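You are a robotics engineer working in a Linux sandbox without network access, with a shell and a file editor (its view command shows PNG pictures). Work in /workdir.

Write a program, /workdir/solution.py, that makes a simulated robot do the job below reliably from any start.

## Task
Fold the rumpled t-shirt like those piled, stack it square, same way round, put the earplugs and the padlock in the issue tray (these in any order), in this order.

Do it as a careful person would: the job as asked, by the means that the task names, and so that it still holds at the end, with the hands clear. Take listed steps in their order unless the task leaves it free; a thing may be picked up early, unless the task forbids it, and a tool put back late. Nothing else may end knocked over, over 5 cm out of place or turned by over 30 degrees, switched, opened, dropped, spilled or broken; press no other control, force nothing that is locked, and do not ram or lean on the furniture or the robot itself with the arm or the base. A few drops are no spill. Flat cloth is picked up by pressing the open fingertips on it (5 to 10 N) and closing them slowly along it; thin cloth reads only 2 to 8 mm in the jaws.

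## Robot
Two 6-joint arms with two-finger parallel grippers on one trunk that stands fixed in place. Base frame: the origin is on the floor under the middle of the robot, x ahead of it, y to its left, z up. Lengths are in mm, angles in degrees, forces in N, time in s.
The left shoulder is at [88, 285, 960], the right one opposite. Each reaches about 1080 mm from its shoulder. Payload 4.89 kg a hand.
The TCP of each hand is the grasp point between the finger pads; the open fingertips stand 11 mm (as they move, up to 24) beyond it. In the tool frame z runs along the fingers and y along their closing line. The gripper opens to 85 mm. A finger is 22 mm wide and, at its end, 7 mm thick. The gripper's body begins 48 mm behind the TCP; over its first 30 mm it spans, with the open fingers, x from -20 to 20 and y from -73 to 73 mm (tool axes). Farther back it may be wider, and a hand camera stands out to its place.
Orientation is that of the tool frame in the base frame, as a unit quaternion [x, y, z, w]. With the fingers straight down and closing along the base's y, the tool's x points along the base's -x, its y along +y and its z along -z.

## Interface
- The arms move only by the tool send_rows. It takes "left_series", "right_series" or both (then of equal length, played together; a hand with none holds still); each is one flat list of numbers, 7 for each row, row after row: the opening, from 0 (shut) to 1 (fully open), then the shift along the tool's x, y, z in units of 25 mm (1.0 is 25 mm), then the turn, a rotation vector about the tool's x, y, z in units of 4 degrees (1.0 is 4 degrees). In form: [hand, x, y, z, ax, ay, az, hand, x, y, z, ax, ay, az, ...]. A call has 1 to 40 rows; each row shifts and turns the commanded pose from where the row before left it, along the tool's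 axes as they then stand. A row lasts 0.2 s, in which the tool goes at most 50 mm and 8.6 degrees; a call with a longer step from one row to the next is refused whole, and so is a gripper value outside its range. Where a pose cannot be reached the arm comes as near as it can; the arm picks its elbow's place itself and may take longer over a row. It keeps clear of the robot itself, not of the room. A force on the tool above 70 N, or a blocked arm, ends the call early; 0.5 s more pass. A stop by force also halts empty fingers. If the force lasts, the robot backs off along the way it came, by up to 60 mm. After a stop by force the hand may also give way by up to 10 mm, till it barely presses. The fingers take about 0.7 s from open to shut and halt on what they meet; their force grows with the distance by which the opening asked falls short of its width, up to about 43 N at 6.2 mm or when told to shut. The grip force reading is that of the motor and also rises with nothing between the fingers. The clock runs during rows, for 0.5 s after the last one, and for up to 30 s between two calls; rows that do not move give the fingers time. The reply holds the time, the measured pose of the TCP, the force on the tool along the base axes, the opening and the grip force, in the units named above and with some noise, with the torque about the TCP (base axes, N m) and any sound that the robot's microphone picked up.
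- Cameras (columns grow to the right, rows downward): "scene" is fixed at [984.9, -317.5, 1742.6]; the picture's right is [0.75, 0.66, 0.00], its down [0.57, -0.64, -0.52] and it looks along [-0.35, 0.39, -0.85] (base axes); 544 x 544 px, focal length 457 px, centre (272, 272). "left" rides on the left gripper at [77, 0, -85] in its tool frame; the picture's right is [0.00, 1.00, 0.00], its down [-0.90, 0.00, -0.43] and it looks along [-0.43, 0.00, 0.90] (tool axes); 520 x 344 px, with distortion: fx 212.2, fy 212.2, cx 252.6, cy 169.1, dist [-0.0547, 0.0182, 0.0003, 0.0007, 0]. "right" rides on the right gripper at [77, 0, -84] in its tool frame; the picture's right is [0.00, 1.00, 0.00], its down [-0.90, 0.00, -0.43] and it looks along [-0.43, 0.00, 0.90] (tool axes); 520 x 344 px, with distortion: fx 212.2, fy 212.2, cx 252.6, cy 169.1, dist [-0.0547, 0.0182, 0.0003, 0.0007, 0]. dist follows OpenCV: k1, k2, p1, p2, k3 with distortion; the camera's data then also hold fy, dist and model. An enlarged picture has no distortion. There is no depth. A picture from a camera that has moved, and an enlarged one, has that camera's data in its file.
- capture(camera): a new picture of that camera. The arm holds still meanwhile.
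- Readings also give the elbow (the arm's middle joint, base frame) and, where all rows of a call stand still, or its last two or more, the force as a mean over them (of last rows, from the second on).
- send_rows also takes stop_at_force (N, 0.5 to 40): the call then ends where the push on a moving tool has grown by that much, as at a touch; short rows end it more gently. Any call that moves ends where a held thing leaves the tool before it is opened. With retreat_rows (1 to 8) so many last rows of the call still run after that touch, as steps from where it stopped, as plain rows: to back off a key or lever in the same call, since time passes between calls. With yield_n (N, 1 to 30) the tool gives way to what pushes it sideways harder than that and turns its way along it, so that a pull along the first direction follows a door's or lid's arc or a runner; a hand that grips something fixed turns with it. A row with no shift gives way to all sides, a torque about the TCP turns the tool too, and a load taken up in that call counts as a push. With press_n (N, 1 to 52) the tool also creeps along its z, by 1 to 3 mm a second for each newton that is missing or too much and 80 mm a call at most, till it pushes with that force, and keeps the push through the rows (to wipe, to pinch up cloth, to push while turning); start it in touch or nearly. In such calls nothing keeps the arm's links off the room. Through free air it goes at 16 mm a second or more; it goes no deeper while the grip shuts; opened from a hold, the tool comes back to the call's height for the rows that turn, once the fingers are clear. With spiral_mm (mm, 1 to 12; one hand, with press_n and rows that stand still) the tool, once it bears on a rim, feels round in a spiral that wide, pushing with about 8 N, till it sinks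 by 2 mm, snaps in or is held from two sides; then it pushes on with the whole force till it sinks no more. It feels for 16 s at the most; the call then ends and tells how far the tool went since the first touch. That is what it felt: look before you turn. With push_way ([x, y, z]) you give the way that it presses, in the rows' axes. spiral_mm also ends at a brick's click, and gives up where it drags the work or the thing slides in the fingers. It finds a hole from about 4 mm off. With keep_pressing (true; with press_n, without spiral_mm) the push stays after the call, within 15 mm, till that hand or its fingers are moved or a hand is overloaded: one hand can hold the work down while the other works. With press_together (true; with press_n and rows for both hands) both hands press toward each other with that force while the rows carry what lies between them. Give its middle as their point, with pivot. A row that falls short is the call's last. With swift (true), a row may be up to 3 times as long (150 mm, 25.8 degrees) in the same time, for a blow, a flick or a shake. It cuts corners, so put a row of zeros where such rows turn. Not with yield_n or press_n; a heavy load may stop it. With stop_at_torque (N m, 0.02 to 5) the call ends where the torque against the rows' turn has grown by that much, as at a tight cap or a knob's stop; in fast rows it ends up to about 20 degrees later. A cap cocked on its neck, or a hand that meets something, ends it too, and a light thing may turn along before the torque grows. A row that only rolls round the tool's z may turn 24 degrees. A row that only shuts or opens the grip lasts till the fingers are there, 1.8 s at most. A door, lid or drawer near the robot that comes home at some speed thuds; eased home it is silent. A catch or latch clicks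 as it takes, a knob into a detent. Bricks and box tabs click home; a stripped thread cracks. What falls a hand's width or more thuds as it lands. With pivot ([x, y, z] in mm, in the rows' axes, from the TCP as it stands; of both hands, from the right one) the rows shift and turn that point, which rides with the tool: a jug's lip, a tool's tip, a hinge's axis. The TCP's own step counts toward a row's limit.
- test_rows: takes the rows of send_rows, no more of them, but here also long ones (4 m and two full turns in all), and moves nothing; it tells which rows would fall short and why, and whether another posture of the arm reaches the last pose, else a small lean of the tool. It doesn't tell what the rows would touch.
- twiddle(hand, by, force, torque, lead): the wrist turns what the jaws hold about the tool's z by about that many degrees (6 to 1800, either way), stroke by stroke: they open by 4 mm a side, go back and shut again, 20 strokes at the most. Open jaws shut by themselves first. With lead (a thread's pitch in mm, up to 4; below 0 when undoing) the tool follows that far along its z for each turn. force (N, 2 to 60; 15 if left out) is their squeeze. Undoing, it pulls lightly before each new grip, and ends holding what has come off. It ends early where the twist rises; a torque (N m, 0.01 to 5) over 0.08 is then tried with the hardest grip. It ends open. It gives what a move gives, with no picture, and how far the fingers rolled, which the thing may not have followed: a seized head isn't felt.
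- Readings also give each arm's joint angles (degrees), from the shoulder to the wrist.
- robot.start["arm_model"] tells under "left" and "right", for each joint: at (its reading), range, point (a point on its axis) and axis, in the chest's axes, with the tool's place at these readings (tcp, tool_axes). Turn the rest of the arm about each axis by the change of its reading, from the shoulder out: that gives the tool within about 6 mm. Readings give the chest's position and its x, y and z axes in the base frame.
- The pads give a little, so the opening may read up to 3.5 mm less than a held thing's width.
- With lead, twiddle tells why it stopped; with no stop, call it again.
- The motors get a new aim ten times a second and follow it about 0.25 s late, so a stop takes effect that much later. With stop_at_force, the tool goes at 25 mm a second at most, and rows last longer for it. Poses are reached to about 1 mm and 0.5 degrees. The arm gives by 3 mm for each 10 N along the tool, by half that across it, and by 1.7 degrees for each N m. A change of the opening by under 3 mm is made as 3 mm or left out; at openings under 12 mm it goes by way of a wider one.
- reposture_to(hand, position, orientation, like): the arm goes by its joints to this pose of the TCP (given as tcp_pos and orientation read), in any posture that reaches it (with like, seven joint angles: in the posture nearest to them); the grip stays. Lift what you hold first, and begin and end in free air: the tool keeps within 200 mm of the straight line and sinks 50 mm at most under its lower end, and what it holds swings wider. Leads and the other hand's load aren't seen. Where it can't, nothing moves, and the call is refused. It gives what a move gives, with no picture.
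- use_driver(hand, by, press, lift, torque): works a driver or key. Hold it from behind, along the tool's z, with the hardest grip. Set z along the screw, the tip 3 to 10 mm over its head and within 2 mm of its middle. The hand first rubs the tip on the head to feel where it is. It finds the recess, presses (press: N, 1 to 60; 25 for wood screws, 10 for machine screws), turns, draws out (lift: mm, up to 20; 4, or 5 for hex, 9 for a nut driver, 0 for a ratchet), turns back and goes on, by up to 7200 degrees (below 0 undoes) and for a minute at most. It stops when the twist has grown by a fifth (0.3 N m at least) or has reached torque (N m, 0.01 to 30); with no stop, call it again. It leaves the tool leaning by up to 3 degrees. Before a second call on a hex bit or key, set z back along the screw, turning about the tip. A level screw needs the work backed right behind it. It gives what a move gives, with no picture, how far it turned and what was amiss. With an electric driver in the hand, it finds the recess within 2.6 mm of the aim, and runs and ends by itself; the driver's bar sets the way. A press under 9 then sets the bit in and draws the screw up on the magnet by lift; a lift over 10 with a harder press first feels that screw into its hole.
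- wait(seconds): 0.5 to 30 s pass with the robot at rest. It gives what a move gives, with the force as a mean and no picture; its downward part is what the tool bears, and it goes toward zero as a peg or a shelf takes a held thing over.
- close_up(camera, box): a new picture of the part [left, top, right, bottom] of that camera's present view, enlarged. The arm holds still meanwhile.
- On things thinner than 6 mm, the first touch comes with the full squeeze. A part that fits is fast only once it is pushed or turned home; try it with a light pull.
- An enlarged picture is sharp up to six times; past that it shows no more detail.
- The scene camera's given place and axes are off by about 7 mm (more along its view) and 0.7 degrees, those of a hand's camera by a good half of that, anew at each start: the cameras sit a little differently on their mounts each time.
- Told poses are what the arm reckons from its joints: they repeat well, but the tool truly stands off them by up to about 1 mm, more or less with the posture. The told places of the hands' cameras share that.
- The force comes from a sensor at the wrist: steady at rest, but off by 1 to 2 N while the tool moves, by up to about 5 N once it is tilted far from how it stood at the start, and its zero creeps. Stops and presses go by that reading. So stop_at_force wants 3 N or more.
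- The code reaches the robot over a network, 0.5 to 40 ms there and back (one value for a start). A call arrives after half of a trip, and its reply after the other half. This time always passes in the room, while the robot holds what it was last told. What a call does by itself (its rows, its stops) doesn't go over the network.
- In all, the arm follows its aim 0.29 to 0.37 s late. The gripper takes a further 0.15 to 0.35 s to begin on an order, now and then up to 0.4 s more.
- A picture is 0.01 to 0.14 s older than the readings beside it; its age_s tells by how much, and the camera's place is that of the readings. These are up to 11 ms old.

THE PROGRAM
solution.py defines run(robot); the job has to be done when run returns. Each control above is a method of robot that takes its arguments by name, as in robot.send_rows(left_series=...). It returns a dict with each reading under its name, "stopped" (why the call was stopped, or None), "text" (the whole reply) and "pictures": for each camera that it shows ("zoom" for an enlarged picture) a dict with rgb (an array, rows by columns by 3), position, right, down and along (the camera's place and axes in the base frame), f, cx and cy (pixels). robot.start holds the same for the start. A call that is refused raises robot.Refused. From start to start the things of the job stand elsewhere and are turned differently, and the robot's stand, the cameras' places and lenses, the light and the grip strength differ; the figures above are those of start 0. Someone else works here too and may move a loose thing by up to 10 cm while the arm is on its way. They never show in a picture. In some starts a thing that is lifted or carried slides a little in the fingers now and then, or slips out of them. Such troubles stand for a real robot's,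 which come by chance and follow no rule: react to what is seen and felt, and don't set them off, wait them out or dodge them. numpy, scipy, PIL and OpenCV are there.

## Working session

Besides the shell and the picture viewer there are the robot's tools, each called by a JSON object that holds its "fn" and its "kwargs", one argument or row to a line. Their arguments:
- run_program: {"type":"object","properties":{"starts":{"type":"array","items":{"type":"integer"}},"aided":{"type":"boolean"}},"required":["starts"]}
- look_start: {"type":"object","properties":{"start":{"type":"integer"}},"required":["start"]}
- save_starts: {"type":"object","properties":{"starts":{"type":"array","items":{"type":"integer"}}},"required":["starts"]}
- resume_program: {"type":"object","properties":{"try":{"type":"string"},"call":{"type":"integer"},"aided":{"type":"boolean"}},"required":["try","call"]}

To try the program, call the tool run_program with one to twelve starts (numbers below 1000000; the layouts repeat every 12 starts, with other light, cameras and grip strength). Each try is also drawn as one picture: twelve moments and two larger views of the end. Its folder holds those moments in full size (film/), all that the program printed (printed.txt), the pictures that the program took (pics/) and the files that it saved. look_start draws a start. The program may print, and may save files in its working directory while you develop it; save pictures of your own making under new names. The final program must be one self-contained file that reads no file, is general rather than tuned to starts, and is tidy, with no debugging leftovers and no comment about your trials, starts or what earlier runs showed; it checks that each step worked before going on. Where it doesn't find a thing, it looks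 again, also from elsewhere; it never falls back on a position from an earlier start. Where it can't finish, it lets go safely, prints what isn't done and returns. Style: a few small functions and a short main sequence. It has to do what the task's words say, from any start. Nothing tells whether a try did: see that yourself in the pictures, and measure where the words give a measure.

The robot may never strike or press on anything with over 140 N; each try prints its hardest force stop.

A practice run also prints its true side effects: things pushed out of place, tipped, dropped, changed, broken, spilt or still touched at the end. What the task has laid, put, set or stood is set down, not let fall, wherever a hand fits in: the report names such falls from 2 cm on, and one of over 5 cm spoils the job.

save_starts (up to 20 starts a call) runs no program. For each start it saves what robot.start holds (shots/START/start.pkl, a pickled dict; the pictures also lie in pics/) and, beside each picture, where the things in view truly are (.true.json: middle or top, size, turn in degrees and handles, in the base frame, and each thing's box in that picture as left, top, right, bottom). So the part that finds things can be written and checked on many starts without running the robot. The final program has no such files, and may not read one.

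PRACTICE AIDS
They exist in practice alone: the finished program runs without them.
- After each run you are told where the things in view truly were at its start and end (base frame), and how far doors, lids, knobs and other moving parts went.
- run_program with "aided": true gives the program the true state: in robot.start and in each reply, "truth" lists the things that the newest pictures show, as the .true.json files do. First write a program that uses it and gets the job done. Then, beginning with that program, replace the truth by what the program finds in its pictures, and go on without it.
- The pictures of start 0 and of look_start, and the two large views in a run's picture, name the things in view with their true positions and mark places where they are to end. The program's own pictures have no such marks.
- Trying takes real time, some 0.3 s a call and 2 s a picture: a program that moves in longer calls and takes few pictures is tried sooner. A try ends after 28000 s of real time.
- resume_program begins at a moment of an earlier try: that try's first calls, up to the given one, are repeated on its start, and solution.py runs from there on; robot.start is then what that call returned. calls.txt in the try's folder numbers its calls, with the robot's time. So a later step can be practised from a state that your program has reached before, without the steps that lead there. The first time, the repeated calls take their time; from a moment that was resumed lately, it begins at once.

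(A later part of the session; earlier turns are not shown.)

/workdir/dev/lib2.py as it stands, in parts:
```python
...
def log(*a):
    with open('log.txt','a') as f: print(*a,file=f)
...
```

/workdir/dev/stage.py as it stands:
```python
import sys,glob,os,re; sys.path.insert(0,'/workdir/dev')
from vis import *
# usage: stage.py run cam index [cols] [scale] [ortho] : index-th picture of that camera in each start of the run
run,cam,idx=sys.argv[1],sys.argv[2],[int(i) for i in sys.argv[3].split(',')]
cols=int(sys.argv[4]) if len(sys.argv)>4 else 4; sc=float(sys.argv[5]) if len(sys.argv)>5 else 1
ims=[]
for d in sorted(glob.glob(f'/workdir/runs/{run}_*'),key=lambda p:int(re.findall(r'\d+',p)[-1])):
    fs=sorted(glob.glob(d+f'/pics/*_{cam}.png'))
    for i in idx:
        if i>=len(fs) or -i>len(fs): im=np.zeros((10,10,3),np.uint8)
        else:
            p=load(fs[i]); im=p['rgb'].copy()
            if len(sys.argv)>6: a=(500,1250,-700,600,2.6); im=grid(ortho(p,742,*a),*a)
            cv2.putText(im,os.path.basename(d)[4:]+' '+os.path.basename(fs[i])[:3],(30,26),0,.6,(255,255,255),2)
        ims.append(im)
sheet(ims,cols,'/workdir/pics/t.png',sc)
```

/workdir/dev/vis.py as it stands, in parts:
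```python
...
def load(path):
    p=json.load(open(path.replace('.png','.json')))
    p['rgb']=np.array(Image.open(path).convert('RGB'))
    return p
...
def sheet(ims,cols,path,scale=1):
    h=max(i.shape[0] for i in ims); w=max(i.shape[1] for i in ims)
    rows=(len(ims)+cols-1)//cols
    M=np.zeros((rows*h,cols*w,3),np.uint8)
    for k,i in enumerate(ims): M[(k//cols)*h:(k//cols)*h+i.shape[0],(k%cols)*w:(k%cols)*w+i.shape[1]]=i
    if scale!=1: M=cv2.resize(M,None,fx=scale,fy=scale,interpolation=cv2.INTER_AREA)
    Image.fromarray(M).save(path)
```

View /workdir/pics/t.png

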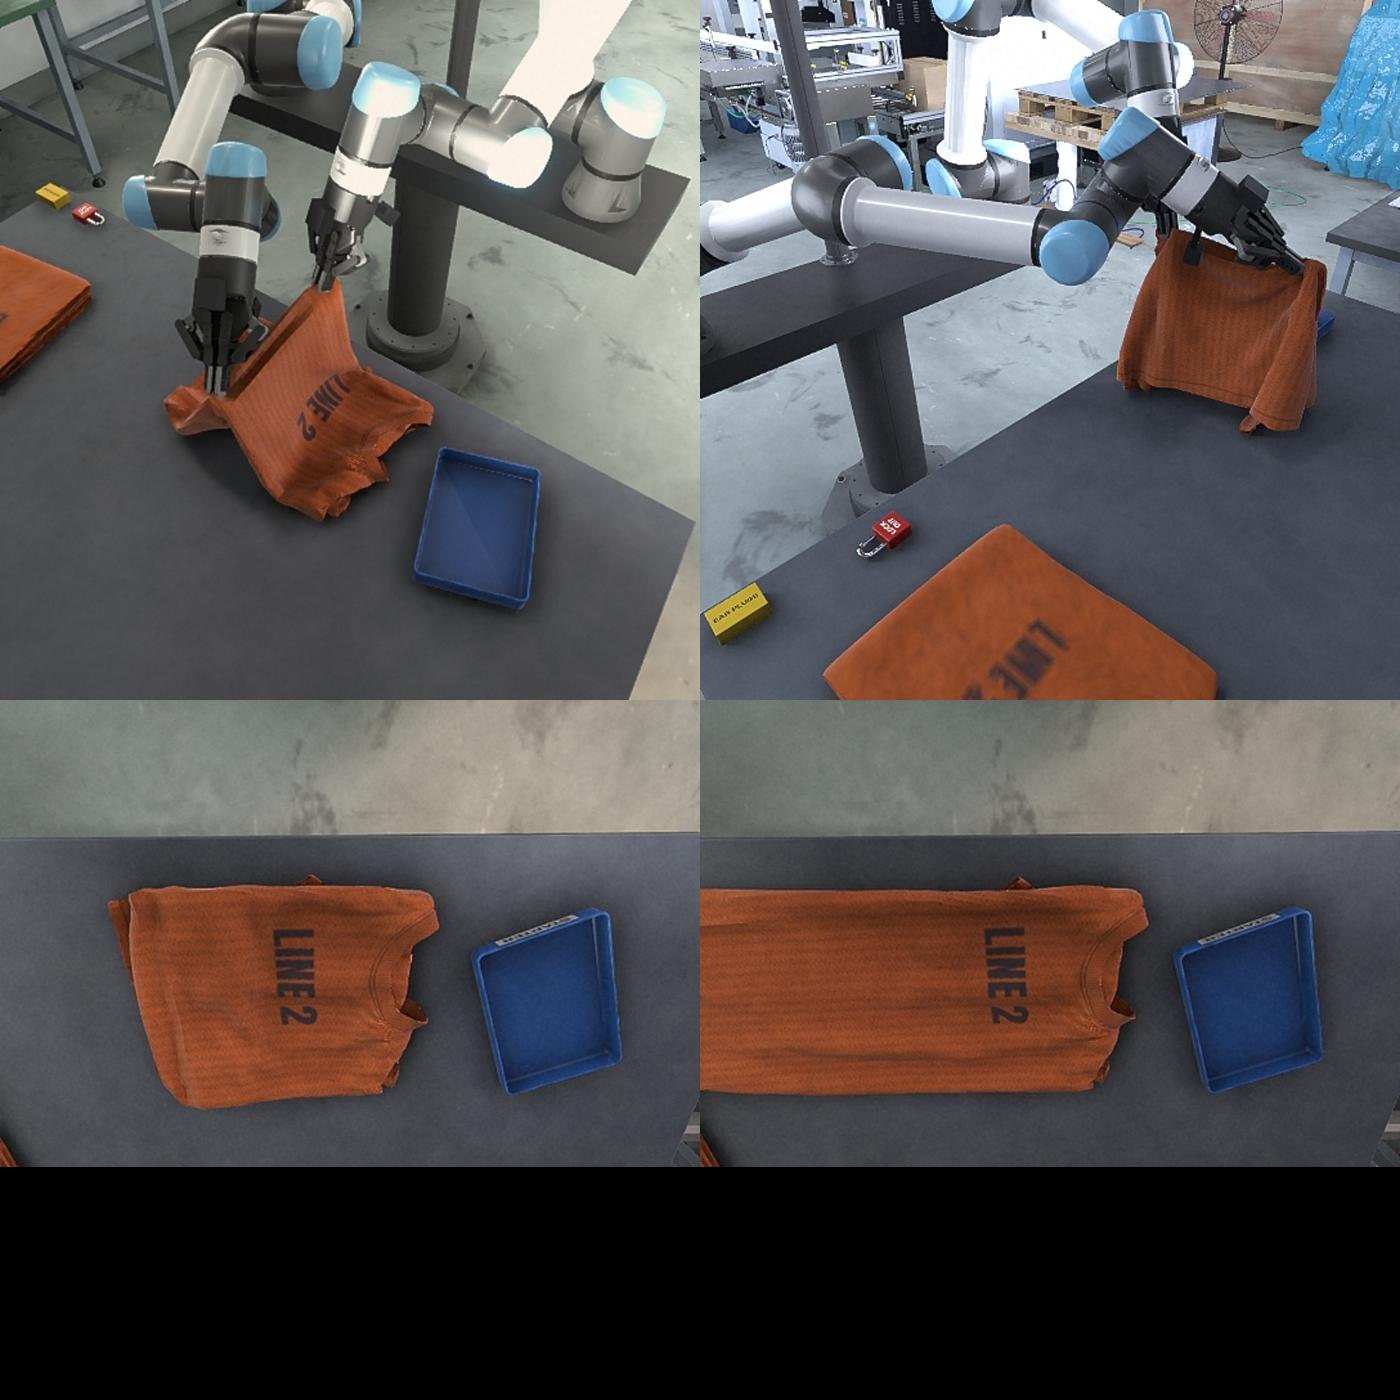

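```bash
cd /workdir && python - <<'E'
import json,glob,pickle,numpy as np,re
for k in (0,3,8):
    seen={}
    for f in glob.glob(f'shots/{k}/pics/*.true.json'):
        t=json.load(open(f)); t=t if isinstance(t,list) else t['things']
        for x in t: seen[x['name']+str(x.get('centre'))]=x
    for x in seen.values():
        if 'centre' in x: print(k,{a:b for a,b in x.items() if a not in('box','own_corners','corners')})
E
grep -H "lifted" runs/009_*/log.txt | cut -c1-150; sed -n 1,12p runs/009_start12/calls.txt | cut -c1-200
```

```text
0 {'name': 'rumpled orange t-shirt', 'centre': [859.0, 139.0, 759.0], 'top_z': 804.0, 'lies_open': 0.26, 'neck': [894.0, 227.0, 742.0]}
0 {'name': 'earplugs', 'centre': [666.0, -253.0, 751.0], 'size': [60.0, 40.0, 22.0], 'yaw': -71.0, 'tilt': 0, 'foot_top_z': [740.0, 762.0]}
0 {'name': 'padlock', 'centre': [685.0, -85.0, 750.0], 'size': [40.0, 74.0, 20.0], 'yaw': 17.0, 'tilt': 0, 'foot_top_z': [740.0, 760.0]}
0 {'name': 'issue tray', 'centre': [812.0, 546.0, 757.0], 'size': [150.0, 200.0, 35.0], 'yaw': -70.0, 'tilt': 0, 'foot_top_z': [740.0, 775.0]}
3 {'name': 'rumpled orange t-shirt', 'centre': [771.0, 103.0, 759.0], 'top_z': 804.0, 'lies_open': 0.26, 'neck': [819.0, 184.0, 742.0]}
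3 {'name': 'earplugs', 'centre': [630.0, -181.0, 751.0], 'size': [60.0, 40.0, 22.0], 'yaw': -77.0, 'tilt': 0, 'foot_top_z': [740.0, 762.0]}
3 {'name': 'padlock', 'centre': [636.0, -393.0, 750.0], 'size': [40.0, 74.0, 20.0], 'yaw': -179.0, 'tilt': 0, 'foot_top_z': [740.0, 760.0]}
3 {'name': 'folded orange t-shirt', 'centre': [925.0, -392.0, 769.0], 'size': [286.0, 372.0, 20.0], 'yaw': -86.0, 'tilt': 0, 'foot_top_z': [760.0, 779.0]}
3 {'name': 'folded orange t-shirt', 'centre': [941.0, -395.0, 749.0], 'size': [286.0, 372.0, 20.0], 'yaw': -89.0, 'tilt': 0, 'foot_top_z': [736.0, 762.0]}
8 {'name': 'rumpled orange t-shirt', 'centre': [728.0, 80.0, 759.0], 'top_z': 804.0, 'lies_open': 0.25, 'neck': [763.0, 168.0, 742.0]}
8 {'name': 'earplugs', 'centre': [663.0, -265.0, 751.0], 'size': [60.0, 40.0, 22.0], 'yaw': -82.0, 'tilt': 0, 'foot_top_z': [740.0, 762.0]}
8 {'name': 'padlock', 'centre': [632.0, -387.0, 750.0], 'size': [40.0, 74.0, 20.0], 'yaw': -178.0, 'tilt': 0, 'foot_top_z': [740.0, 760.0]}
runs/009_start12/log.txt:    lifted own [[734, 272, 742], [881, 122, 758], [816, 223, 741], [991, 443, 890]] neck [932, 363, 796] open 0.26 top 1003.0
runs/009_start13/log.txt:    lifted own [[760, 148, 742], [884, -22, 756], [835, 88, 741], [1033, 295, 890]] neck [973, 210, 780] open 0.26 top 996.0
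runs/009_start14/log.txt:    lifted own [[731, 164, 742], [839, -17, 757], [801, 97, 741], [1026, 269, 888]] neck [948, 217, 789] open 0.26 top 1001.0
runs/009_start15/log.txt:    lifted own [[667, 254, 742], [786, 81, 756], [740, 192, 741], [936, 400, 894]] neck [878, 315, 780] open 0.26 top 1001.0
runs/009_start16/log.txt:    lifted own [[644, 106, 742], [798, -37, 757], [729, 62, 741], [879, 298, 893]] neck [827, 209, 795] open 0.26 top 1003.0
runs/009_start17/log.txt:    lifted own [[596, 320, 742], [748, 175, 757], [680, 273, 741], [832, 501, 890]] neck [778, 419, 801] open 0.26 top 1003.0
runs/009_start18/log.txt:    lifted own [[729, 256, 742], [867, 98, 757], [809, 203, 741], [1002, 416, 893]] neck [935, 340, 787] open 0.26 top 1002.0
runs/009_start19/log.txt:    lifted own [[655, 253, 742], [815, 117, 757], [741, 212, 741], [880, 457, 893]] neck [837, 364, 794] open 0.26 top 1001.0
runs/009_start20/log.txt:    lifted own [[603, 212, 742], [748, 61, 757], [686, 163, 741], [857, 383, 890]] neck [792, 307, 798] open 0.26 top 1004.0
runs/009_start21/log.txt:    lifted own [[793, 256, 742], [899, 75, 756], [862, 189, 741], [1074, 385, 887]] neck [1011, 297, 774] open 0.26 top 996.0
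runs/009_start22/log.txt:    lifted own [[724, 333, 742], [877, 188, 757], [809, 287, 741], [974, 515, 890]] neck [910, 434, 807] open 0.26 top 1003.0
runs/009_start23/log.txt:    lifted own [[633, 101, 742], [798, -28, 757], [721, 64, 741], [854, 308, 896]] neck [809, 220, 800] open 0.26 top 1004.0
1 2.7 s send_rows
2 2.7 s capture
3 2.7 s capture
4 7.2 s send_rows
5 8.7 s send_rows
6 11.5 s send_rows
7 12.9 s send_rows
8 14.1 s send_rows
9 17.3 s send_rows
10 19.3 s send_rows
11 22.3 s send_rows
12 23.5 s send_rows
```

```bash
cd /workdir && python dev/stage.py 009 right 2 4 0.8
```

```text
(no output)
```

View /workdir/pics/t.png

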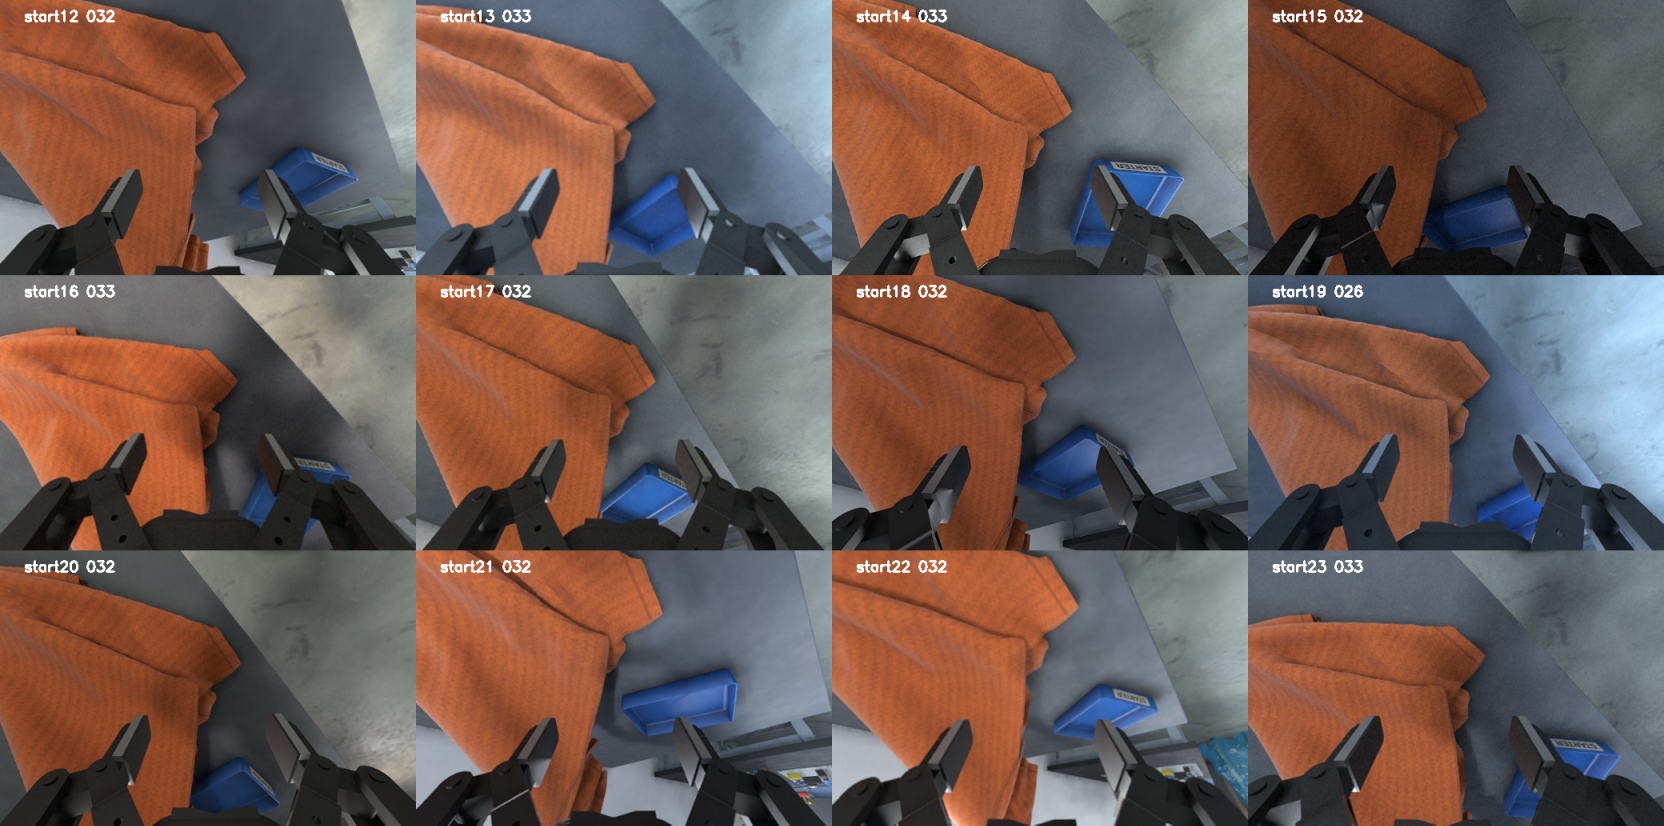

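```bash
mkdir -p /workdir/src && cd /workdir && cat > src/a_geo.py <<'E'
"""Fold a rumpled t-shirt, stack it on the pile, and put the earplugs and the padlock in the tray."""
from typing import NamedTuple

import cv2
import numpy as np
from scipy import ndimage
from scipy.spatial.transform import Rotation as Rot

HANDS = ("left", "right")
TABLE = 740.0  # height of the table top
DOWN = Rot.from_quat([0, 1, 0, 0])


class Failed(Exception):
    """A step could not be done."""


# ---------------------------------------------------------------- geometry

def vec(*parts):
    return np.hstack(parts).astype(float)


def size(v):
    return float(np.linalg.norm(v))


def way(degrees):
    return vec(np.cos(np.radians(degrees)), np.sin(np.radians(degrees)))


def angle(v):
    return float(np.degrees(np.arctan2(v[1], v[0])))


def wrap(degrees, period=180):
    return (degrees + period / 2) % period - period / 2


class Box(NamedTuple):
    """A rectangle on the table; its length lies along yaw."""
    centre: np.ndarray
    yaw: float
    length: float
    width: float

    def at(self, along, across=0.0):
        return self.centre + along * way(self.yaw) + across * way(self.yaw + 90)

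    def corners(self):
        return np.array([self.at(a * self.length / 2, b * self.width / 2) for a in (-1, 1) for b in (-1, 1)])

    def local(self, points):
        return (points - self.centre) @ np.array([way(self.yaw), way(self.yaw + 90)]).T


def tilting(tilt, toward):
    return Rot.from_rotvec(np.radians(tilt)[..., None] * vec(way(toward - 90), 0))


def aim(yaw=0.0, tilt=0.0, toward=None):
    """Fingers down and closing across yaw, their tips tilted toward a direction."""
    return tilting(np.array(tilt), yaw if toward is None else toward) * Rot.from_euler("z", yaw, degrees=True) * DOWN


def arm_root(hand):
    return vec(60, 420 if hand == "left" else -420, 960)


def heading(hand, point):
    return angle(point[:2] - arm_root(hand)[:2])


def leaned(hand, point, turn, toward=None):
    """The turn, tilted just as far as the arm needs to reach the point."""
    turns = tilting(np.arange(86.0), heading(hand, point) if toward is None else toward) * turn
    fingers = turns.apply([0, 0, 1])
    wrist = point - 242 * fingers - arm_root(hand)
    swing = np.arctan2(wrist[:, 1], wrist[:, 0])
    swing += np.sign(arm_root(hand)[1]) * np.arcsin(134 / np.hypot(wrist[:, 0], wrist[:, 1]))
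    normal = np.stack([-np.sin(swing), np.cos(swing), 0 * swing], 1)
    link = np.cross(fingers, normal)
    wrist -= 100 * link / np.linalg.norm(link, axis=1, keepdims=True)
    stretch = np.sqrt((wrist ** 2).sum(1) - (wrist * normal).sum(1) ** 2)
    return turns[int(np.argmin(np.maximum(stretch, 801)))]


E
cat > src/b_see.py <<'E'
# ---------------------------------------------------------------- seeing

CELL = 2
GRID = np.stack(np.meshgrid(np.arange(440, 1400, CELL), np.arange(-900, 960, CELL), indexing="ij"), -1).astype(float)
X, Y = GRID[..., 0], GRID[..., 1]


def top_view(picture, z):
    """The picture laid onto the level plane at height z; black where it does not see."""
    rays = np.dstack([GRID, np.full_like(X, z)]) - picture["position"]
    depth = np.maximum(rays @ picture["along"], 1)
    x, y = rays @ picture["right"] / depth, rays @ picture["down"] / depth
    if picture.get("dist") is not None:
        k1, k2, p1, p2, k3 = picture["dist"]
        r2 = np.minimum(x * x + y * y, 4)
        k = 1 + k1 * r2 + k2 * r2 ** 2 + k3 * r2 ** 3
        x, y = x * k + 2 * p1 * x * y + p2 * (r2 + 2 * x * x), y * k + p1 * (r2 + 2 * y * y) + 2 * p2 * x * y
    column = picture["cx"] - 0.5 + picture["f"] * x
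    row = picture["cy"] - 0.5 + picture.get("fy", picture["f"]) * y
    return cv2.remap(picture["rgb"], column.astype(np.float32), row.astype(np.float32), cv2.INTER_LINEAR)


def mosaic(pictures, z):
    """One top view in which each place is taken from the camera nearest to it."""
    views = np.array([top_view(p, z) for p in pictures], np.float32)
    nearest = np.argmin([abs(Y - p["position"][1]) for p in pictures], axis=0)
    return cv2.GaussianBlur(np.take_along_axis(views, nearest[None, ..., None], 0)[0], (0, 0), 0.8)


def coloured(view, colour):
    red, green, blue = np.moveaxis(view, 2, 0)
    if colour == "blue":
        return (blue - red > 0.5 * blue + 4) & (blue - green > 0.25 * blue)
    low, high = {"red": (-0.3, 0.13), "orange": (0.15, 0.55), "yellow": (0.6, 1.1)}[colour]
    warmth = np.maximum(red - blue, 1)
    return (warmth > 0.3 * red + 6) & (green - blue > low * warmth) & (green - blue < high * warmth)


def blobs(mask, least):
    """The patches of the mask that cover at least so many mm2, largest first."""
    labels, _ = ndimage.label(ndimage.binary_opening(mask, iterations=2))
    areas = np.bincount(labels.ravel())[1:] * CELL ** 2
    return [ndimage.binary_fill_holes(labels == i + 1) for i in np.argsort(-areas) if areas[i] >= least]


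def box_of(mask, near=0.0):
    """The least rectangle round the mask, with the yaw of its longer side taken close to near."""
    centre, (a, b), yaw = cv2.minAreaRect(GRID[mask].astype(np.float32))
    return Box(vec(centre), near + wrap(yaw + 90 * (b > a) - near), max(a, b) + CELL, min(a, b) + CELL)


def border(pictures, axis, low, high, region):
    """Where, between low and high along an axis, the longest straight step in colour crosses the region."""
    view = np.log(mosaic(pictures, TABLE) + 10)
    step = np.linalg.norm(np.gradient(view, axis=axis), axis=2)
    strength = (np.minimum(step, 0.06) * region).sum(1 - axis)
    places = GRID[..., axis].mean(1 - axis)
    return float(places[np.argmax(strength * ((places > low) & (places < high)))])


def find_table(pictures):
    """The front edge's x and the y of the right and the left end."""
    front = border(pictures, 0, 480, 780, abs(Y) < 550)
    band = (X > front + 10) & (X < front + 330)
    return front, border(pictures, 1, -880, -450, band), border(pictures, 1, 520, 940, band)


E
cat > dev/p1.py <<'E'
import sys,glob,os,re,json; sys.path.insert(0,'/workdir/dev')
from vis import load,sheet
exec(open('/workdir/src/a_geo.py').read()+open('/workdir/src/b_see.py').read())
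np.set_printoptions(precision=0,suppress=True,linewidth=200)
def truth(k):
    out={}
    for f in glob.glob(f'/workdir/shots/{k}/pics/*.true.json'):
        t=json.load(open(f)); t=t if isinstance(t,list) else t['things']
        for x in t:
            if 'centre' in x:
                n=x['name']; out['shirt' if 'rumpled' in n else ('pile' if x['centre'][2]>760 else 'pile0') if 'folded' in n else 'tray' if 'tray' in n else n]=x
    return out
def first(s): return [load(f'/workdir/runs/009_start{s}/pics/{n}.png') for n in ('002_left','003_right')]
def shown(v): return np.ascontiguousarray(np.clip(v,0,255).astype(np.uint8)[::-1,::-1])
E
cat > /tmp/t1.py <<'E'
exec(open('/workdir/dev/p1.py').read())
ims=[]
for s in range(12,24):
    P=first(s); T=truth(s%12); tb=find_table(P); print(s,'table',tb,tb[2]-tb[1])
    on=(X>tb[0])&(Y>tb[1])&(Y<tb[2])
    o=np.zeros(X.shape+(3,),np.uint8)
    for name,col,z,least in (('earplugs','yellow',760,900),('padlock','red',758,500),('tray','blue',770,12000),('pile','orange',779,40000)):
        B=blobs(coloured(mosaic(P,z),col)&on,least)
        for m in B: o[m]={'yellow':(255,255,0),'red':(255,0,0),'blue':(0,0,255),'orange':(255,128,0)}[col]
        if name=='pile': B=sorted(B,key=lambda m:Y[m].mean())
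        if not B: print('   ',name,'none'); continue
        b=box_of(B[0]); t=T.get(name)
        print('   ',name,len(B),round(b.length),round(b.width),*( (b.centre-t['centre'][:2],round(wrap(b.yaw-t['yaw'],90))) if t else ()),end='')
    print()
    ims.append(shown(o))
sheet(ims,3,'/workdir/pics/t.png',.5)
E
python /tmp/t1.py
```

```text
12 table (508.0, -600.0, 796.0) 1396.0
    earplugs 1 67 49 [-1. -0.] -1    padlock 1 48 47 [  4. -18.] 1    tray 1 208 152 [0. 1.] 0    pile 2 352 285
13 table (506.0, -492.0, 680.0) 1172.0
    earplugs 1 66 48 [3. 1.] -2    padlock 1 43 22 [-2. 29.] 8    tray 1 213 158    pile 1 527 230 [-91. 501.] -2
14 table (508.0, -740.0, 646.0) 1386.0
    earplugs 1 67 47 [6. 5.] 0    padlock 1 44 44 [ 6. 24.] -2    tray 1 196 144    pile 2 349 282
15 table (512.0, -646.0, 750.0) 1396.0
    earplugs 1 67 47 [ 6. -2.] 1    padlock 1 44 40 [ 7. 18.] -1    tray 1 205 160    pile 2 349 283 [-6. -0.] 0
16 table (508.0, -736.0, 710.0) 1446.0
    earplugs 1 68 48 [0. 4.] 1    padlock none
    tray 1 201 154 [-1. -2.] -1    pile 2 349 282 [-14.   7.] 1
17 table (508.0, -878.0, 856.0) 1734.0
    earplugs 1 70 46 [3. 1.] 0    padlock 1 42 42 [ 3. 21.] -2    tray 1 203 155 [-5.  8.] 0    pile 2 345 285 [-11.  -1.] 1
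18 table (508.0, -652.0, 758.0) 1410.0
    earplugs 1 67 47 [1. 3.] 0    padlock 1 44 40 [ 0. 20.] 4    tray 1 209 153 [ 5. 10.] -1    pile 2 357 288
19 table (510.0, -594.0, 806.0) 1400.0
    earplugs 1 62 45 [-3.  4.] 0    padlock none
    tray 1 210 162    pile 2 344 279
20 table (508.0, -648.0, 748.0) 1396.0
    earplugs 1 69 48 [-2.  3.] 1    padlock 1 45 25 [-3. 31.] 12    tray 1 202 149    pile 2 354 286
21 table (508.0, -454.0, 756.0) 1210.0
    earplugs 1 65 48 [ 5. -3.] 0    padlock 1 44 25 [ 2. 24.] -3    tray 1 209 162 [3. 3.] 0    pile 2 355 237
22 table (506.0, -878.0, 852.0) 1730.0
    earplugs 1 75 49 [-2.  2.] 1    padlock 1 47 45 [ 1. 20.] -2    tray 1 212 153 [1. 2.] -1    pile 2 355 288
23 table (510.0, -476.0, 646.0) 1122.0
    earplugs 1 67 47 [ 0. -4.] 0    padlock none
    tray 1 206 155 [-0.  1.] 0    pile 1 533 234 [-144.  486.] 3
```

View /workdir/pics/t.png

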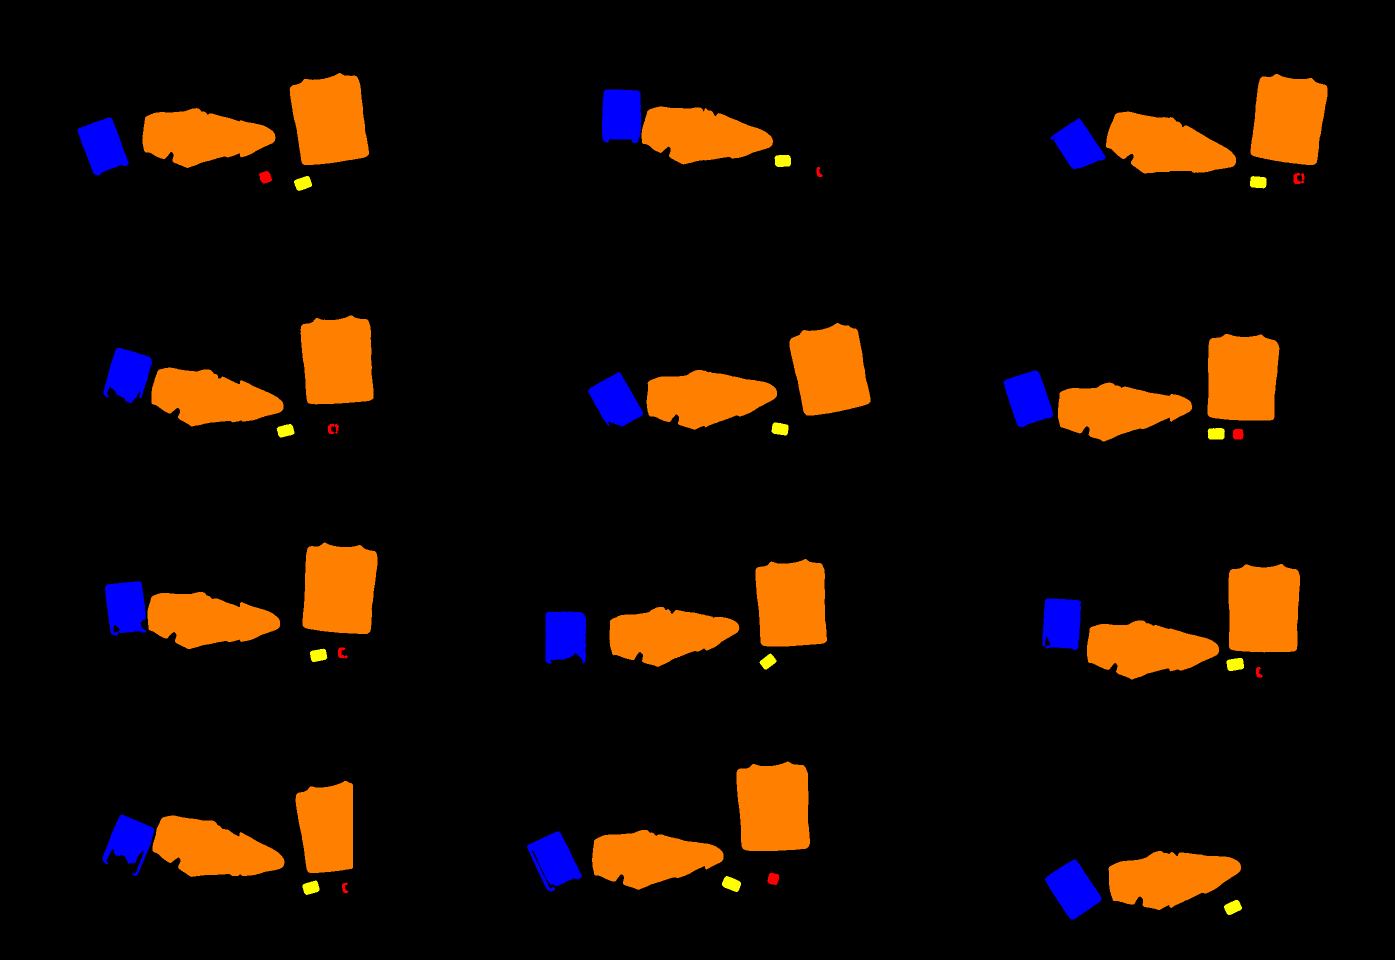

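```bash
cd /workdir && python - <<'E'
s=open('src/b_see.py').read()
a=s.index('def top_view'); b=s.index('def blobs')
s=s[:a]+'''def balanced(rgb):
    """The colours without the camera's cast: what is nearly grey becomes grey."""
    rgb = rgb.astype(np.float32) + 1
    red, blue = rgb[..., 0], rgb[..., 2]
    greys = rgb[(red < 1.3 * blue) & (blue < 1.8 * red) & (red > 40) & (rgb.max(2) < 245)]
    return rgb / np.median(greys / greys.mean(1, keepdims=True), axis=0) if len(greys) > 500 else rgb


def top_view(picture, z):
    """The picture laid onto the level plane at height z; zero where it does not see."""
    rays = np.dstack([GRID, np.full_like(X, z)]) - picture["position"]
    depth = np.maximum(rays @ picture["along"], 1)
    x, y = rays @ picture["right"] / depth, rays @ picture["down"] / depth
    if picture.get("dist") is not None:
        k1, k2, p1, p2, k3 = picture["dist"]
        r2 = np.minimum(x * x + y * y, 4)
        k = 1 + k1 * r2 + k2 * r2 ** 2 + k3 * r2 ** 3
        x, y = x * k + 2 * p1 * x * y + p2 * (r2 + 2 * x * x), y * k + p1 * (r2 + 2 * y * y) + 2 * p2 * x * y
    column = picture["cx"] - 0.5 + picture["f"] * x
    row = picture["cy"] - 0.5 + picture.get("fy", picture["f"]) * y
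    return cv2.remap(balanced(picture["rgb"]), column.astype(np.float32), row.astype(np.float32), cv2.INTER_LINEAR)


def mosaic(pictures, z):
    """One top view in which each place is taken from the camera nearest to it."""
    views = np.array([top_view(p, z) for p in pictures], np.float32)
    nearest = np.argmin([abs(Y - p["position"][1]) for p in pictures], axis=0)
    return cv2.GaussianBlur(np.take_along_axis(views, nearest[None, ..., None], 0)[0], (0, 0), 0.8)


def coloured(view, colour):
    red, green, blue = np.moveaxis(view, 2, 0)
    if colour == "blue":
        return (blue - red > 0.3 * blue + 4) & (blue - green > 0.15 * blue)
    low, high, least = {"red": (-0.4, 0.17, 0.2), "orange": (0.2, 0.58, 0.36), "yellow": (0.64, 1.1, 0.4)}[colour]
    warmth = red - blue
    return (warmth > least * red + 6) & (green - blue > low * warmth) & (green - blue < high * warmth)


'''+s[b:]
a=s.index('def border')
s=s[:a]+'''def border(view, axis, low, high, region):
    """Where, between low and high along an axis, the clearest straight step in colour crosses the region."""
    seen = ndimage.binary_erosion(view.min(2) > 0, iterations=8)
    step = np.linalg.norm(ndimage.gaussian_filter(np.gradient(np.log(view + 10), axis=axis), (4 * axis + 1, 5 - 4 * axis, 0)), axis=2)
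    strength = (np.sqrt(step) * (region & seen)).sum(1 - axis)
    strength -= ndimage.median_filter(strength, 21)
    places = GRID[..., axis].mean(1 - axis)
    return float(places[np.argmax(strength * ((places > low) & (places < high)))])


def find_table(pictures):
    """The front edge's x and the y of the right and the left end."""
    view = mosaic(pictures, TABLE)
    front = border(view, 0, 480, 780, abs(Y) < 550)
    band = (X > front + 10) & (X < front + 330) & ~ndimage.binary_dilation(coloured(view, "orange") | coloured(view, "blue"), iterations=8)
    return front, border(view, 1, -880, -450, band), border(view, 1, 520, 940, band)


'''
open('src/b_see.py','w').write(s)
E
sed -i "s/'orange',779/'orange',764/" /tmp/t1.py; python /tmp/t1.py; python - <<'E'
exec(open('/workdir/dev/p1.py').read())
for s in range(12,24):
    P=first(s); T=truth(s%12); out=[]
    for n,z in(('padlock',760),('earplugs',762),('shirt',760)):
        t=T[n]; c=np.array(t['centre'][:2])
        if n=='padlock': c=c-16*way(t['yaw']+90)
        v=mosaic(P,z)[np.hypot(X-c[0],Y-c[1])<14]; r,g,b=v.T
        out.append((n[:3],np.percentile((g-b)/(r-b),[20,80]).round(2).tolist(),np.percentile((r-b)/r,[20,80]).round(2).tolist()))
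    print(s,[(a,[round(x,2) for x in b],[round(x,2) for x in c]) for a,b,c in out])
E
```

```text
12 table (622.0, -600.0, 798.0) 1398.0
    earplugs 1 67 48 [-1. -1.] -1    padlock 1 50 50 [  5. -18.] 1    tray 1 214 160 [1. 1.] 0    pile 2 361 293
13 table (670.0, -752.0, 938.0) 1690.0
    earplugs 1 66 48 [3. 1.] -2    padlock 1 51 51 [ 1. 18.] 1    tray 1 216 161    pile 2 364 292 [ 3. -4.] 0
14 table (620.0, -740.0, 646.0) 1386.0
    earplugs 1 65 46 [6. 5.] -1    padlock 1 48 46 [ 7. 24.] -2    tray 1 209 158    pile 2 357 289
15 table (576.0, -646.0, 752.0) 1398.0
    earplugs 1 67 47 [ 6. -3.] 1    padlock 1 48 44 [ 7. 18.] -1    tray 1 210 163    pile 2 359 290 [ 2. -1.] 0
16 table (570.0, -736.0, 696.0) 1432.0
    earplugs 1 64 44 [-0.  5.] 0    padlock 1 44 22 [-5. 42.] -14    tray 1 208 158 [-1. -2.] -1    pile 2 355 287 [-7.  3.] 1
17 table (572.0, -542.0, 860.0) 1402.0
    earplugs 1 66 44 [2. 1.] 0    padlock 1 46 46 [ 3. 21.] -2    tray 1 209 161 [-4.  9.] 0    pile 2 354 291 [-4.  2.] 0
18 table (618.0, -652.0, 756.0) 1408.0
    earplugs 1 66 47 [1. 3.] 0    padlock 1 48 46 [ 1. 18.] 4    tray 1 212 158 [5. 9.] -1    pile 2 367 297
19 table (618.0, -594.0, 806.0) 1400.0
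    earplugs 1 65 48 [-3.  4.] 0    padlock 2 48 48 [-5. 22.] -6    tray 1 214 166    pile 2 361 292
20 table (572.0, -648.0, 748.0) 1396.0
    earplugs 1 67 46 [-2.  3.] 1    padlock 1 46 46 [-2. 19.] -2    tray 1 210 159    pile 2 360 292
21 table (676.0, -654.0, 752.0) 1406.0
    earplugs 1 65 48 [ 5. -3.] 0    padlock 1 49 48 [ 3. 15.] 1    tray 1 212 165 [4. 3.] 0    pile 2 363 295
22 table (672.0, -878.0, 856.0) 1734.0
    earplugs 1 73 47 [-2.  2.] 1    padlock 1 51 49 [ 2. 19.] 0    tray 1 219 161 [1. 2.] -1    pile 2 364 296
23 table (570.0, -758.0, 646.0) 1404.0
    earplugs 1 67 47 [ 0. -4.] 0    padlock 1 48 48 [ 4. 13.] 0    tray 1 208 158 [0. 1.] 0    pile 2 366 298 [  2. -14.] 0
12 [('pad', [0.06, 0.09], [0.39, 0.56]), ('ear', [0.76, 0.76], [0.72, 0.76]), ('shi', [0.28, 0.29], [0.7, 0.71])]
13 [('pad', [0.07, 0.13], [0.38, 0.5]), ('ear', [0.74, 0.75], [0.74, 0.76]), ('shi', [0.29, 0.3], [0.67, 0.69])]
14 [('pad', [0.07, 0.14], [0.3, 0.44]), ('ear', [0.75, 0.76], [0.67, 0.71]), ('shi', [0.3, 0.31], [0.68, 0.7])]
15 [('pad', [0.08, 0.13], [0.36, 0.47]), ('ear', [0.74, 0.76], [0.76, 0.79]), ('shi', [0.3, 0.31], [0.7, 0.71])]
16 [('pad', [0.12, 0.32], [0.12, 0.25]), ('ear', [0.78, 0.81], [0.63, 0.65]), ('shi', [0.29, 0.3], [0.71, 0.72])]
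17 [('pad', [0.06, 0.12], [0.38, 0.57]), ('ear', [0.75, 0.76], [0.73, 0.76]), ('shi', [0.31, 0.31], [0.72, 0.73])]
18 [('pad', [0.09, 0.13], [0.36, 0.44]), ('ear', [0.75, 0.76], [0.68, 0.71]), ('shi', [0.29, 0.3], [0.7, 0.71])]
19 [('pad', [0.05, 0.12], [0.43, 0.58]), ('ear', [0.74, 0.74], [0.73, 0.76]), ('shi', [0.28, 0.29], [0.7, 0.71])]
20 [('pad', [0.1, 0.13], [0.32, 0.42]), ('ear', [0.75, 0.76], [0.71, 0.74]), ('shi', [0.31, 0.31], [0.7, 0.71])]
21 [('pad', [0.08, 0.15], [0.31, 0.44]), ('ear', [0.76, 0.77], [0.67, 0.69]), ('shi', [0.3, 0.31], [0.68, 0.69])]
22 [('pad', [0.05, 0.08], [0.44, 0.57]), ('ear', [0.77, 0.77], [0.77, 0.8]), ('shi', [0.29, 0.31], [0.69, 0.7])]
23 [('pad', [0.13, 0.19], [0.3, 0.37]), ('ear', [0.74, 0.75], [0.72, 0.75]), ('shi', [0.29, 0.31], [0.71, 0.72])]
```

View /workdir/pics/t.png

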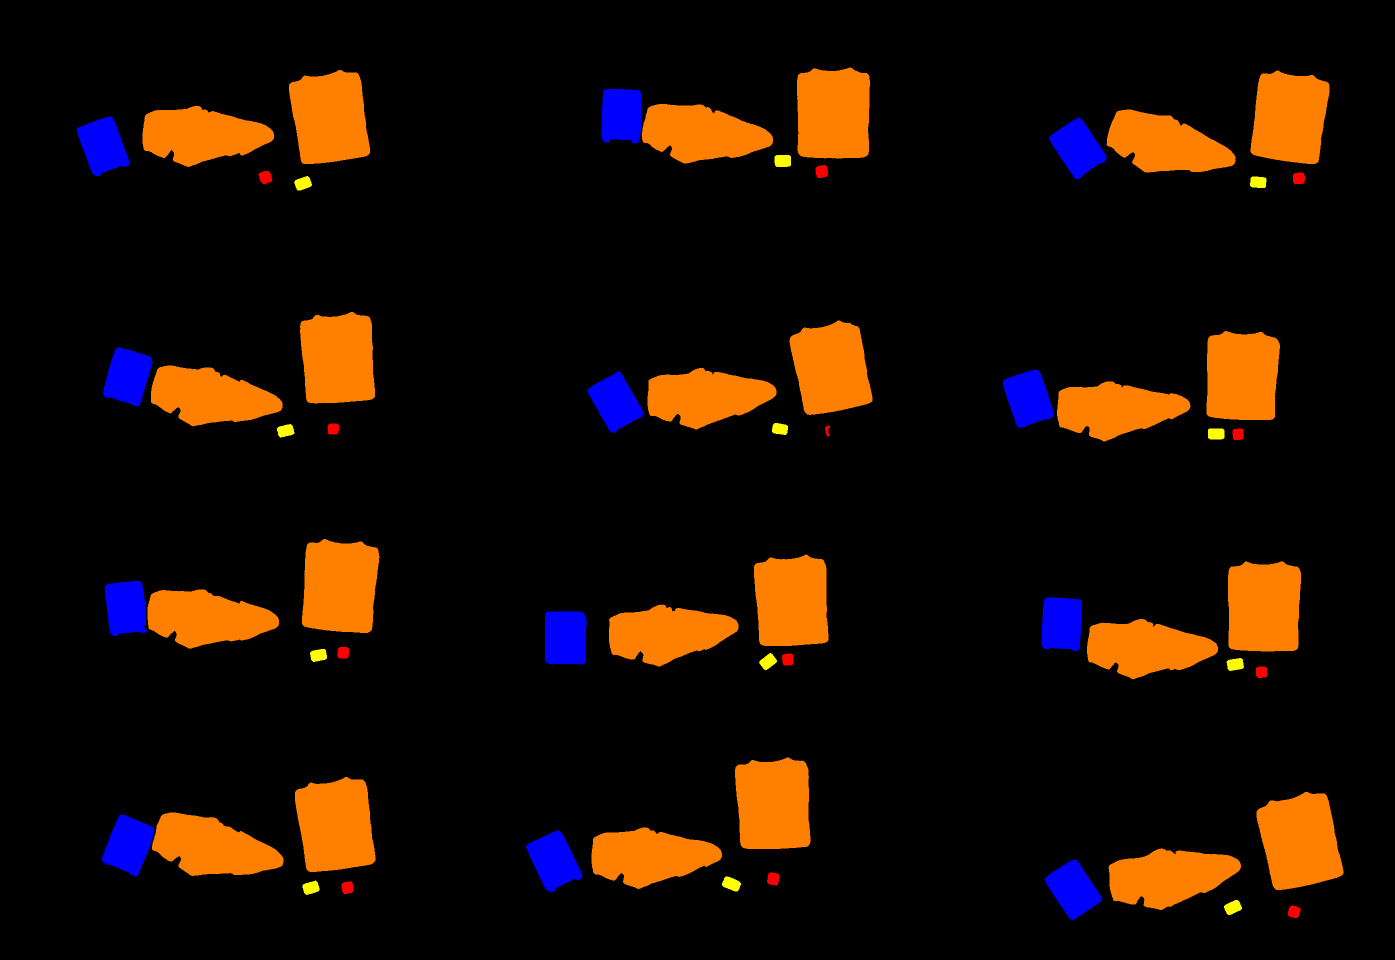

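```bash
cd /workdir && python - <<'E'
s=open('src/b_see.py').read()
s=s.replace('{"red": (-0.4, 0.17, 0.2), "orange": (0.2, 0.58, 0.36), "yellow": (0.64, 1.1, 0.4)}','{"red": (-0.4, 0.2, 0.2), "orange": (0.21, 0.5, 0.42), "yellow": (0.62, 1.1, 0.48)}')
a=s.index('def border')
s=s[:a]+'''def step_strength(view, axis, region):
    """For each place along an axis, how clear a straight step in colour crosses the region there."""
    seen = ndimage.binary_erosion(view.min(2) > 0, iterations=8)
    slope = ndimage.gaussian_filter(np.gradient(np.log(view + 10), axis=axis), (1 + 4 * axis, 5 - 4 * axis, 0))
    strength = (np.sqrt(np.linalg.norm(slope, axis=2)) * (region & seen)).sum(1 - axis)
    return np.maximum(strength - ndimage.median_filter(strength, 21), 0)


def find_table(pictures):
    """The x of the table's front edge and the y of its right end."""
    view = mosaic(pictures, TABLE)
    xs, ys = X[:, 0], Y[0]
    front = xs[np.argmax(step_strength(view, 0, abs(Y) < 550) * (xs < 800))]
    things = ndimage.binary_dilation(coloured(view, "orange") | coloured(view, "blue"), iterations=8)
    ends = step_strength(view, 1, (X > front + 10) & (X < front + 330) & ~things)
    ends = ndimage.gaussian_filter1d(np.sqrt(ends), 3)
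    apart = TABLE_LENGTH // CELL
    return float(front), float(ys[np.argmax(ends[:-apart] + ends[apart:])])


'''
open('src/b_see.py','w').write(s)
s=open('src/a_geo.py').read()
s=s.replace('DOWN =','TABLE_LENGTH = 1400\nDOWN =')
open('src/a_geo.py','w').write(s)
E
cat > /tmp/t2.py <<'E'
exec(open('/workdir/dev/p1.py').read())
OWN8=[[628.0, 205.0, 743.0], [730.0, 20.0, 755.0], [690.0, 140.0, 741.0], [698.0, 311.0, 741.0]]
def rigid(A,B):
    A,B=np.array(A)[:,:2],np.array(B)[:,:2]
    a=(A-A.mean(0))@[1,1j]; b=(B-B.mean(0))@[1,1j]
    r=(b*a.conj()).sum(); r/=abs(r)
    def f(p):
        q=((np.array(p)-A.mean(0))@[1,1j])*r
        return np.array([q.real,q.imag])+B.mean(0)
    return f,np.degrees(np.angle(r))
ims=[]
for s in range(12,24):
    P=first(s); T=truth(s%12); tb=find_table(P)
    B=sorted(blobs(coloured(mosaic(P,762),'orange'),40000),key=lambda m:Y[m].mean()); pile=box_of(B[0]); m=B[1]
    pts=GRID[m]; c=pts.mean(0); e=np.linalg.svd(pts-c,full_matrices=False)[2][0]; e*=np.sign(e[1]); fr=Box(c,angle(e),0,0); q=fr.local(pts)
    f,ang=rigid(OWN8,T['shirt']['own_corners']); g=f([805,275])
    line=[l for l in open(f'/workdir/runs/009_start{s}/log.txt') if 'lifted' in l][0]; H=np.array(json.loads(line.split('own ')[1].split(' neck')[0])[0][:2],float)
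    fs=sorted(glob.glob(f'/workdir/runs/009_start{s}/pics/*_right.png')); p=load(fs[2]); v=mosaic([p],743)
    mm=blobs(coloured(v,'orange'),2000)[0]; near=mm&(np.hypot(X-H[0],Y-H[1])<120); Q=GRID[near]
    cs=[Q[np.argmax(Q@way(fr.yaw+a))]-H for a in (30,50,70)]
    corner=pts[np.argmax(pts@way(fr.yaw+60))]
    print(s,tb,'pile',round(pile.length),round(pile.width),'axis-ang',round(fr.yaw-ang),'ext',q.min(0),q.max(0),'g',fr.local(g),'H',fr.local(H),'corner0',fr.local(corner),'seen',*cs)
    im=shown(v); 
    for pt in (H,H+cs[1]): cv2.circle(im,(int((958-pt[1])/2),int((1398-pt[0])/2)),3,(0,255,0),1)
    r,cc=int((1398-H[0])/2),int((958-H[1])/2); ims.append(im[r-70:r+40,cc-60:cc+80])
sheet(ims,6,'/workdir/pics/t.png',1.5)
E
python /tmp/t2.py
```

```text
12 (622.0, -602.0) pile 360 292 axis-ang 88 ext [-289. -115.] [233. 127.] g [182. -70.] H [113. 129.] corner0 [221.  68.] seen [6. 2.] [ 2. -2.] [ 0. -6.]
13 (670.0, -754.0) pile 362 292 axis-ang 89 ext [-287. -113.] [234. 128.] g [181. -78.] H [119. 123.] corner0 [221.  65.] seen [4. 2.] [4. 2.] [ 0. -2.]
14 (620.0, -750.0) pile 356 288 axis-ang 90 ext [-288. -114.] [231. 129.] g [177. -78.] H [118. 127.] corner0 [219.  66.] seen [3. 2.] [3. 2.] [-1. -2.]
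15 (576.0, -648.0) pile 358 290 axis-ang 89 ext [-291. -113.] [235. 128.] g [179. -75.] H [116. 127.] corner0 [221.  65.] seen [3. 0.] [3. 0.] [-1. -4.]
16 (570.0, -704.0) pile 354 287 axis-ang 88 ext [-285. -115.] [231. 128.] g [182. -75.] H [114. 123.] corner0 [219.  65.] seen [4. 0.] [-2. -6.] [ -4. -10.]
17 (572.0, -542.0) pile 353 291 axis-ang 89 ext [-297. -111.] [234. 127.] g [173. -77.] H [108. 123.] corner0 [222.  63.] seen [6. 2.] [-2. -6.] [-2. -6.]
18 (618.0, -646.0) pile 365 296 axis-ang 88 ext [-291. -111.] [235. 127.] g [176. -72.] H [109. 129.] corner0 [220.  64.] seen [3. 2.] [3. 2.] [-1. -2.]
19 (618.0, -594.0) pile 360 292 axis-ang 88 ext [-287. -116.] [232. 129.] g [182. -76.] H [112. 122.] corner0 [221.  66.] seen [-1.  1.] [-7. -5.] [-7. -5.]
20 (572.0, -650.0) pile 360 292 axis-ang 88 ext [-287. -114.] [234. 126.] g [182. -70.] H [110. 129.] corner0 [221.  65.] seen [-1.  2.] [-5. -2.] [-5. -2.]
21 (676.0, -650.0) pile 362 294 axis-ang 89 ext [-291. -115.] [232. 130.] g [181. -71.] H [115. 131.] corner0 [219.  69.] seen [7. 0.] [7. 0.] [ 1. -6.]
22 (672.0, -546.0) pile 362 294 axis-ang 88 ext [-289. -114.] [230. 128.] g [180. -71.] H [112. 129.] corner0 [218.  68.] seen [4. 1.] [ 0. -3.] [ 0. -3.]
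23 (570.0, -756.0) pile 367 297 axis-ang 88 ext [-290. -115.] [238. 127.] g [184. -72.] H [116. 124.] corner0 [228.  65.] seen [ 7. -1.] [ 1. -7.] [ 1. -7.]
```

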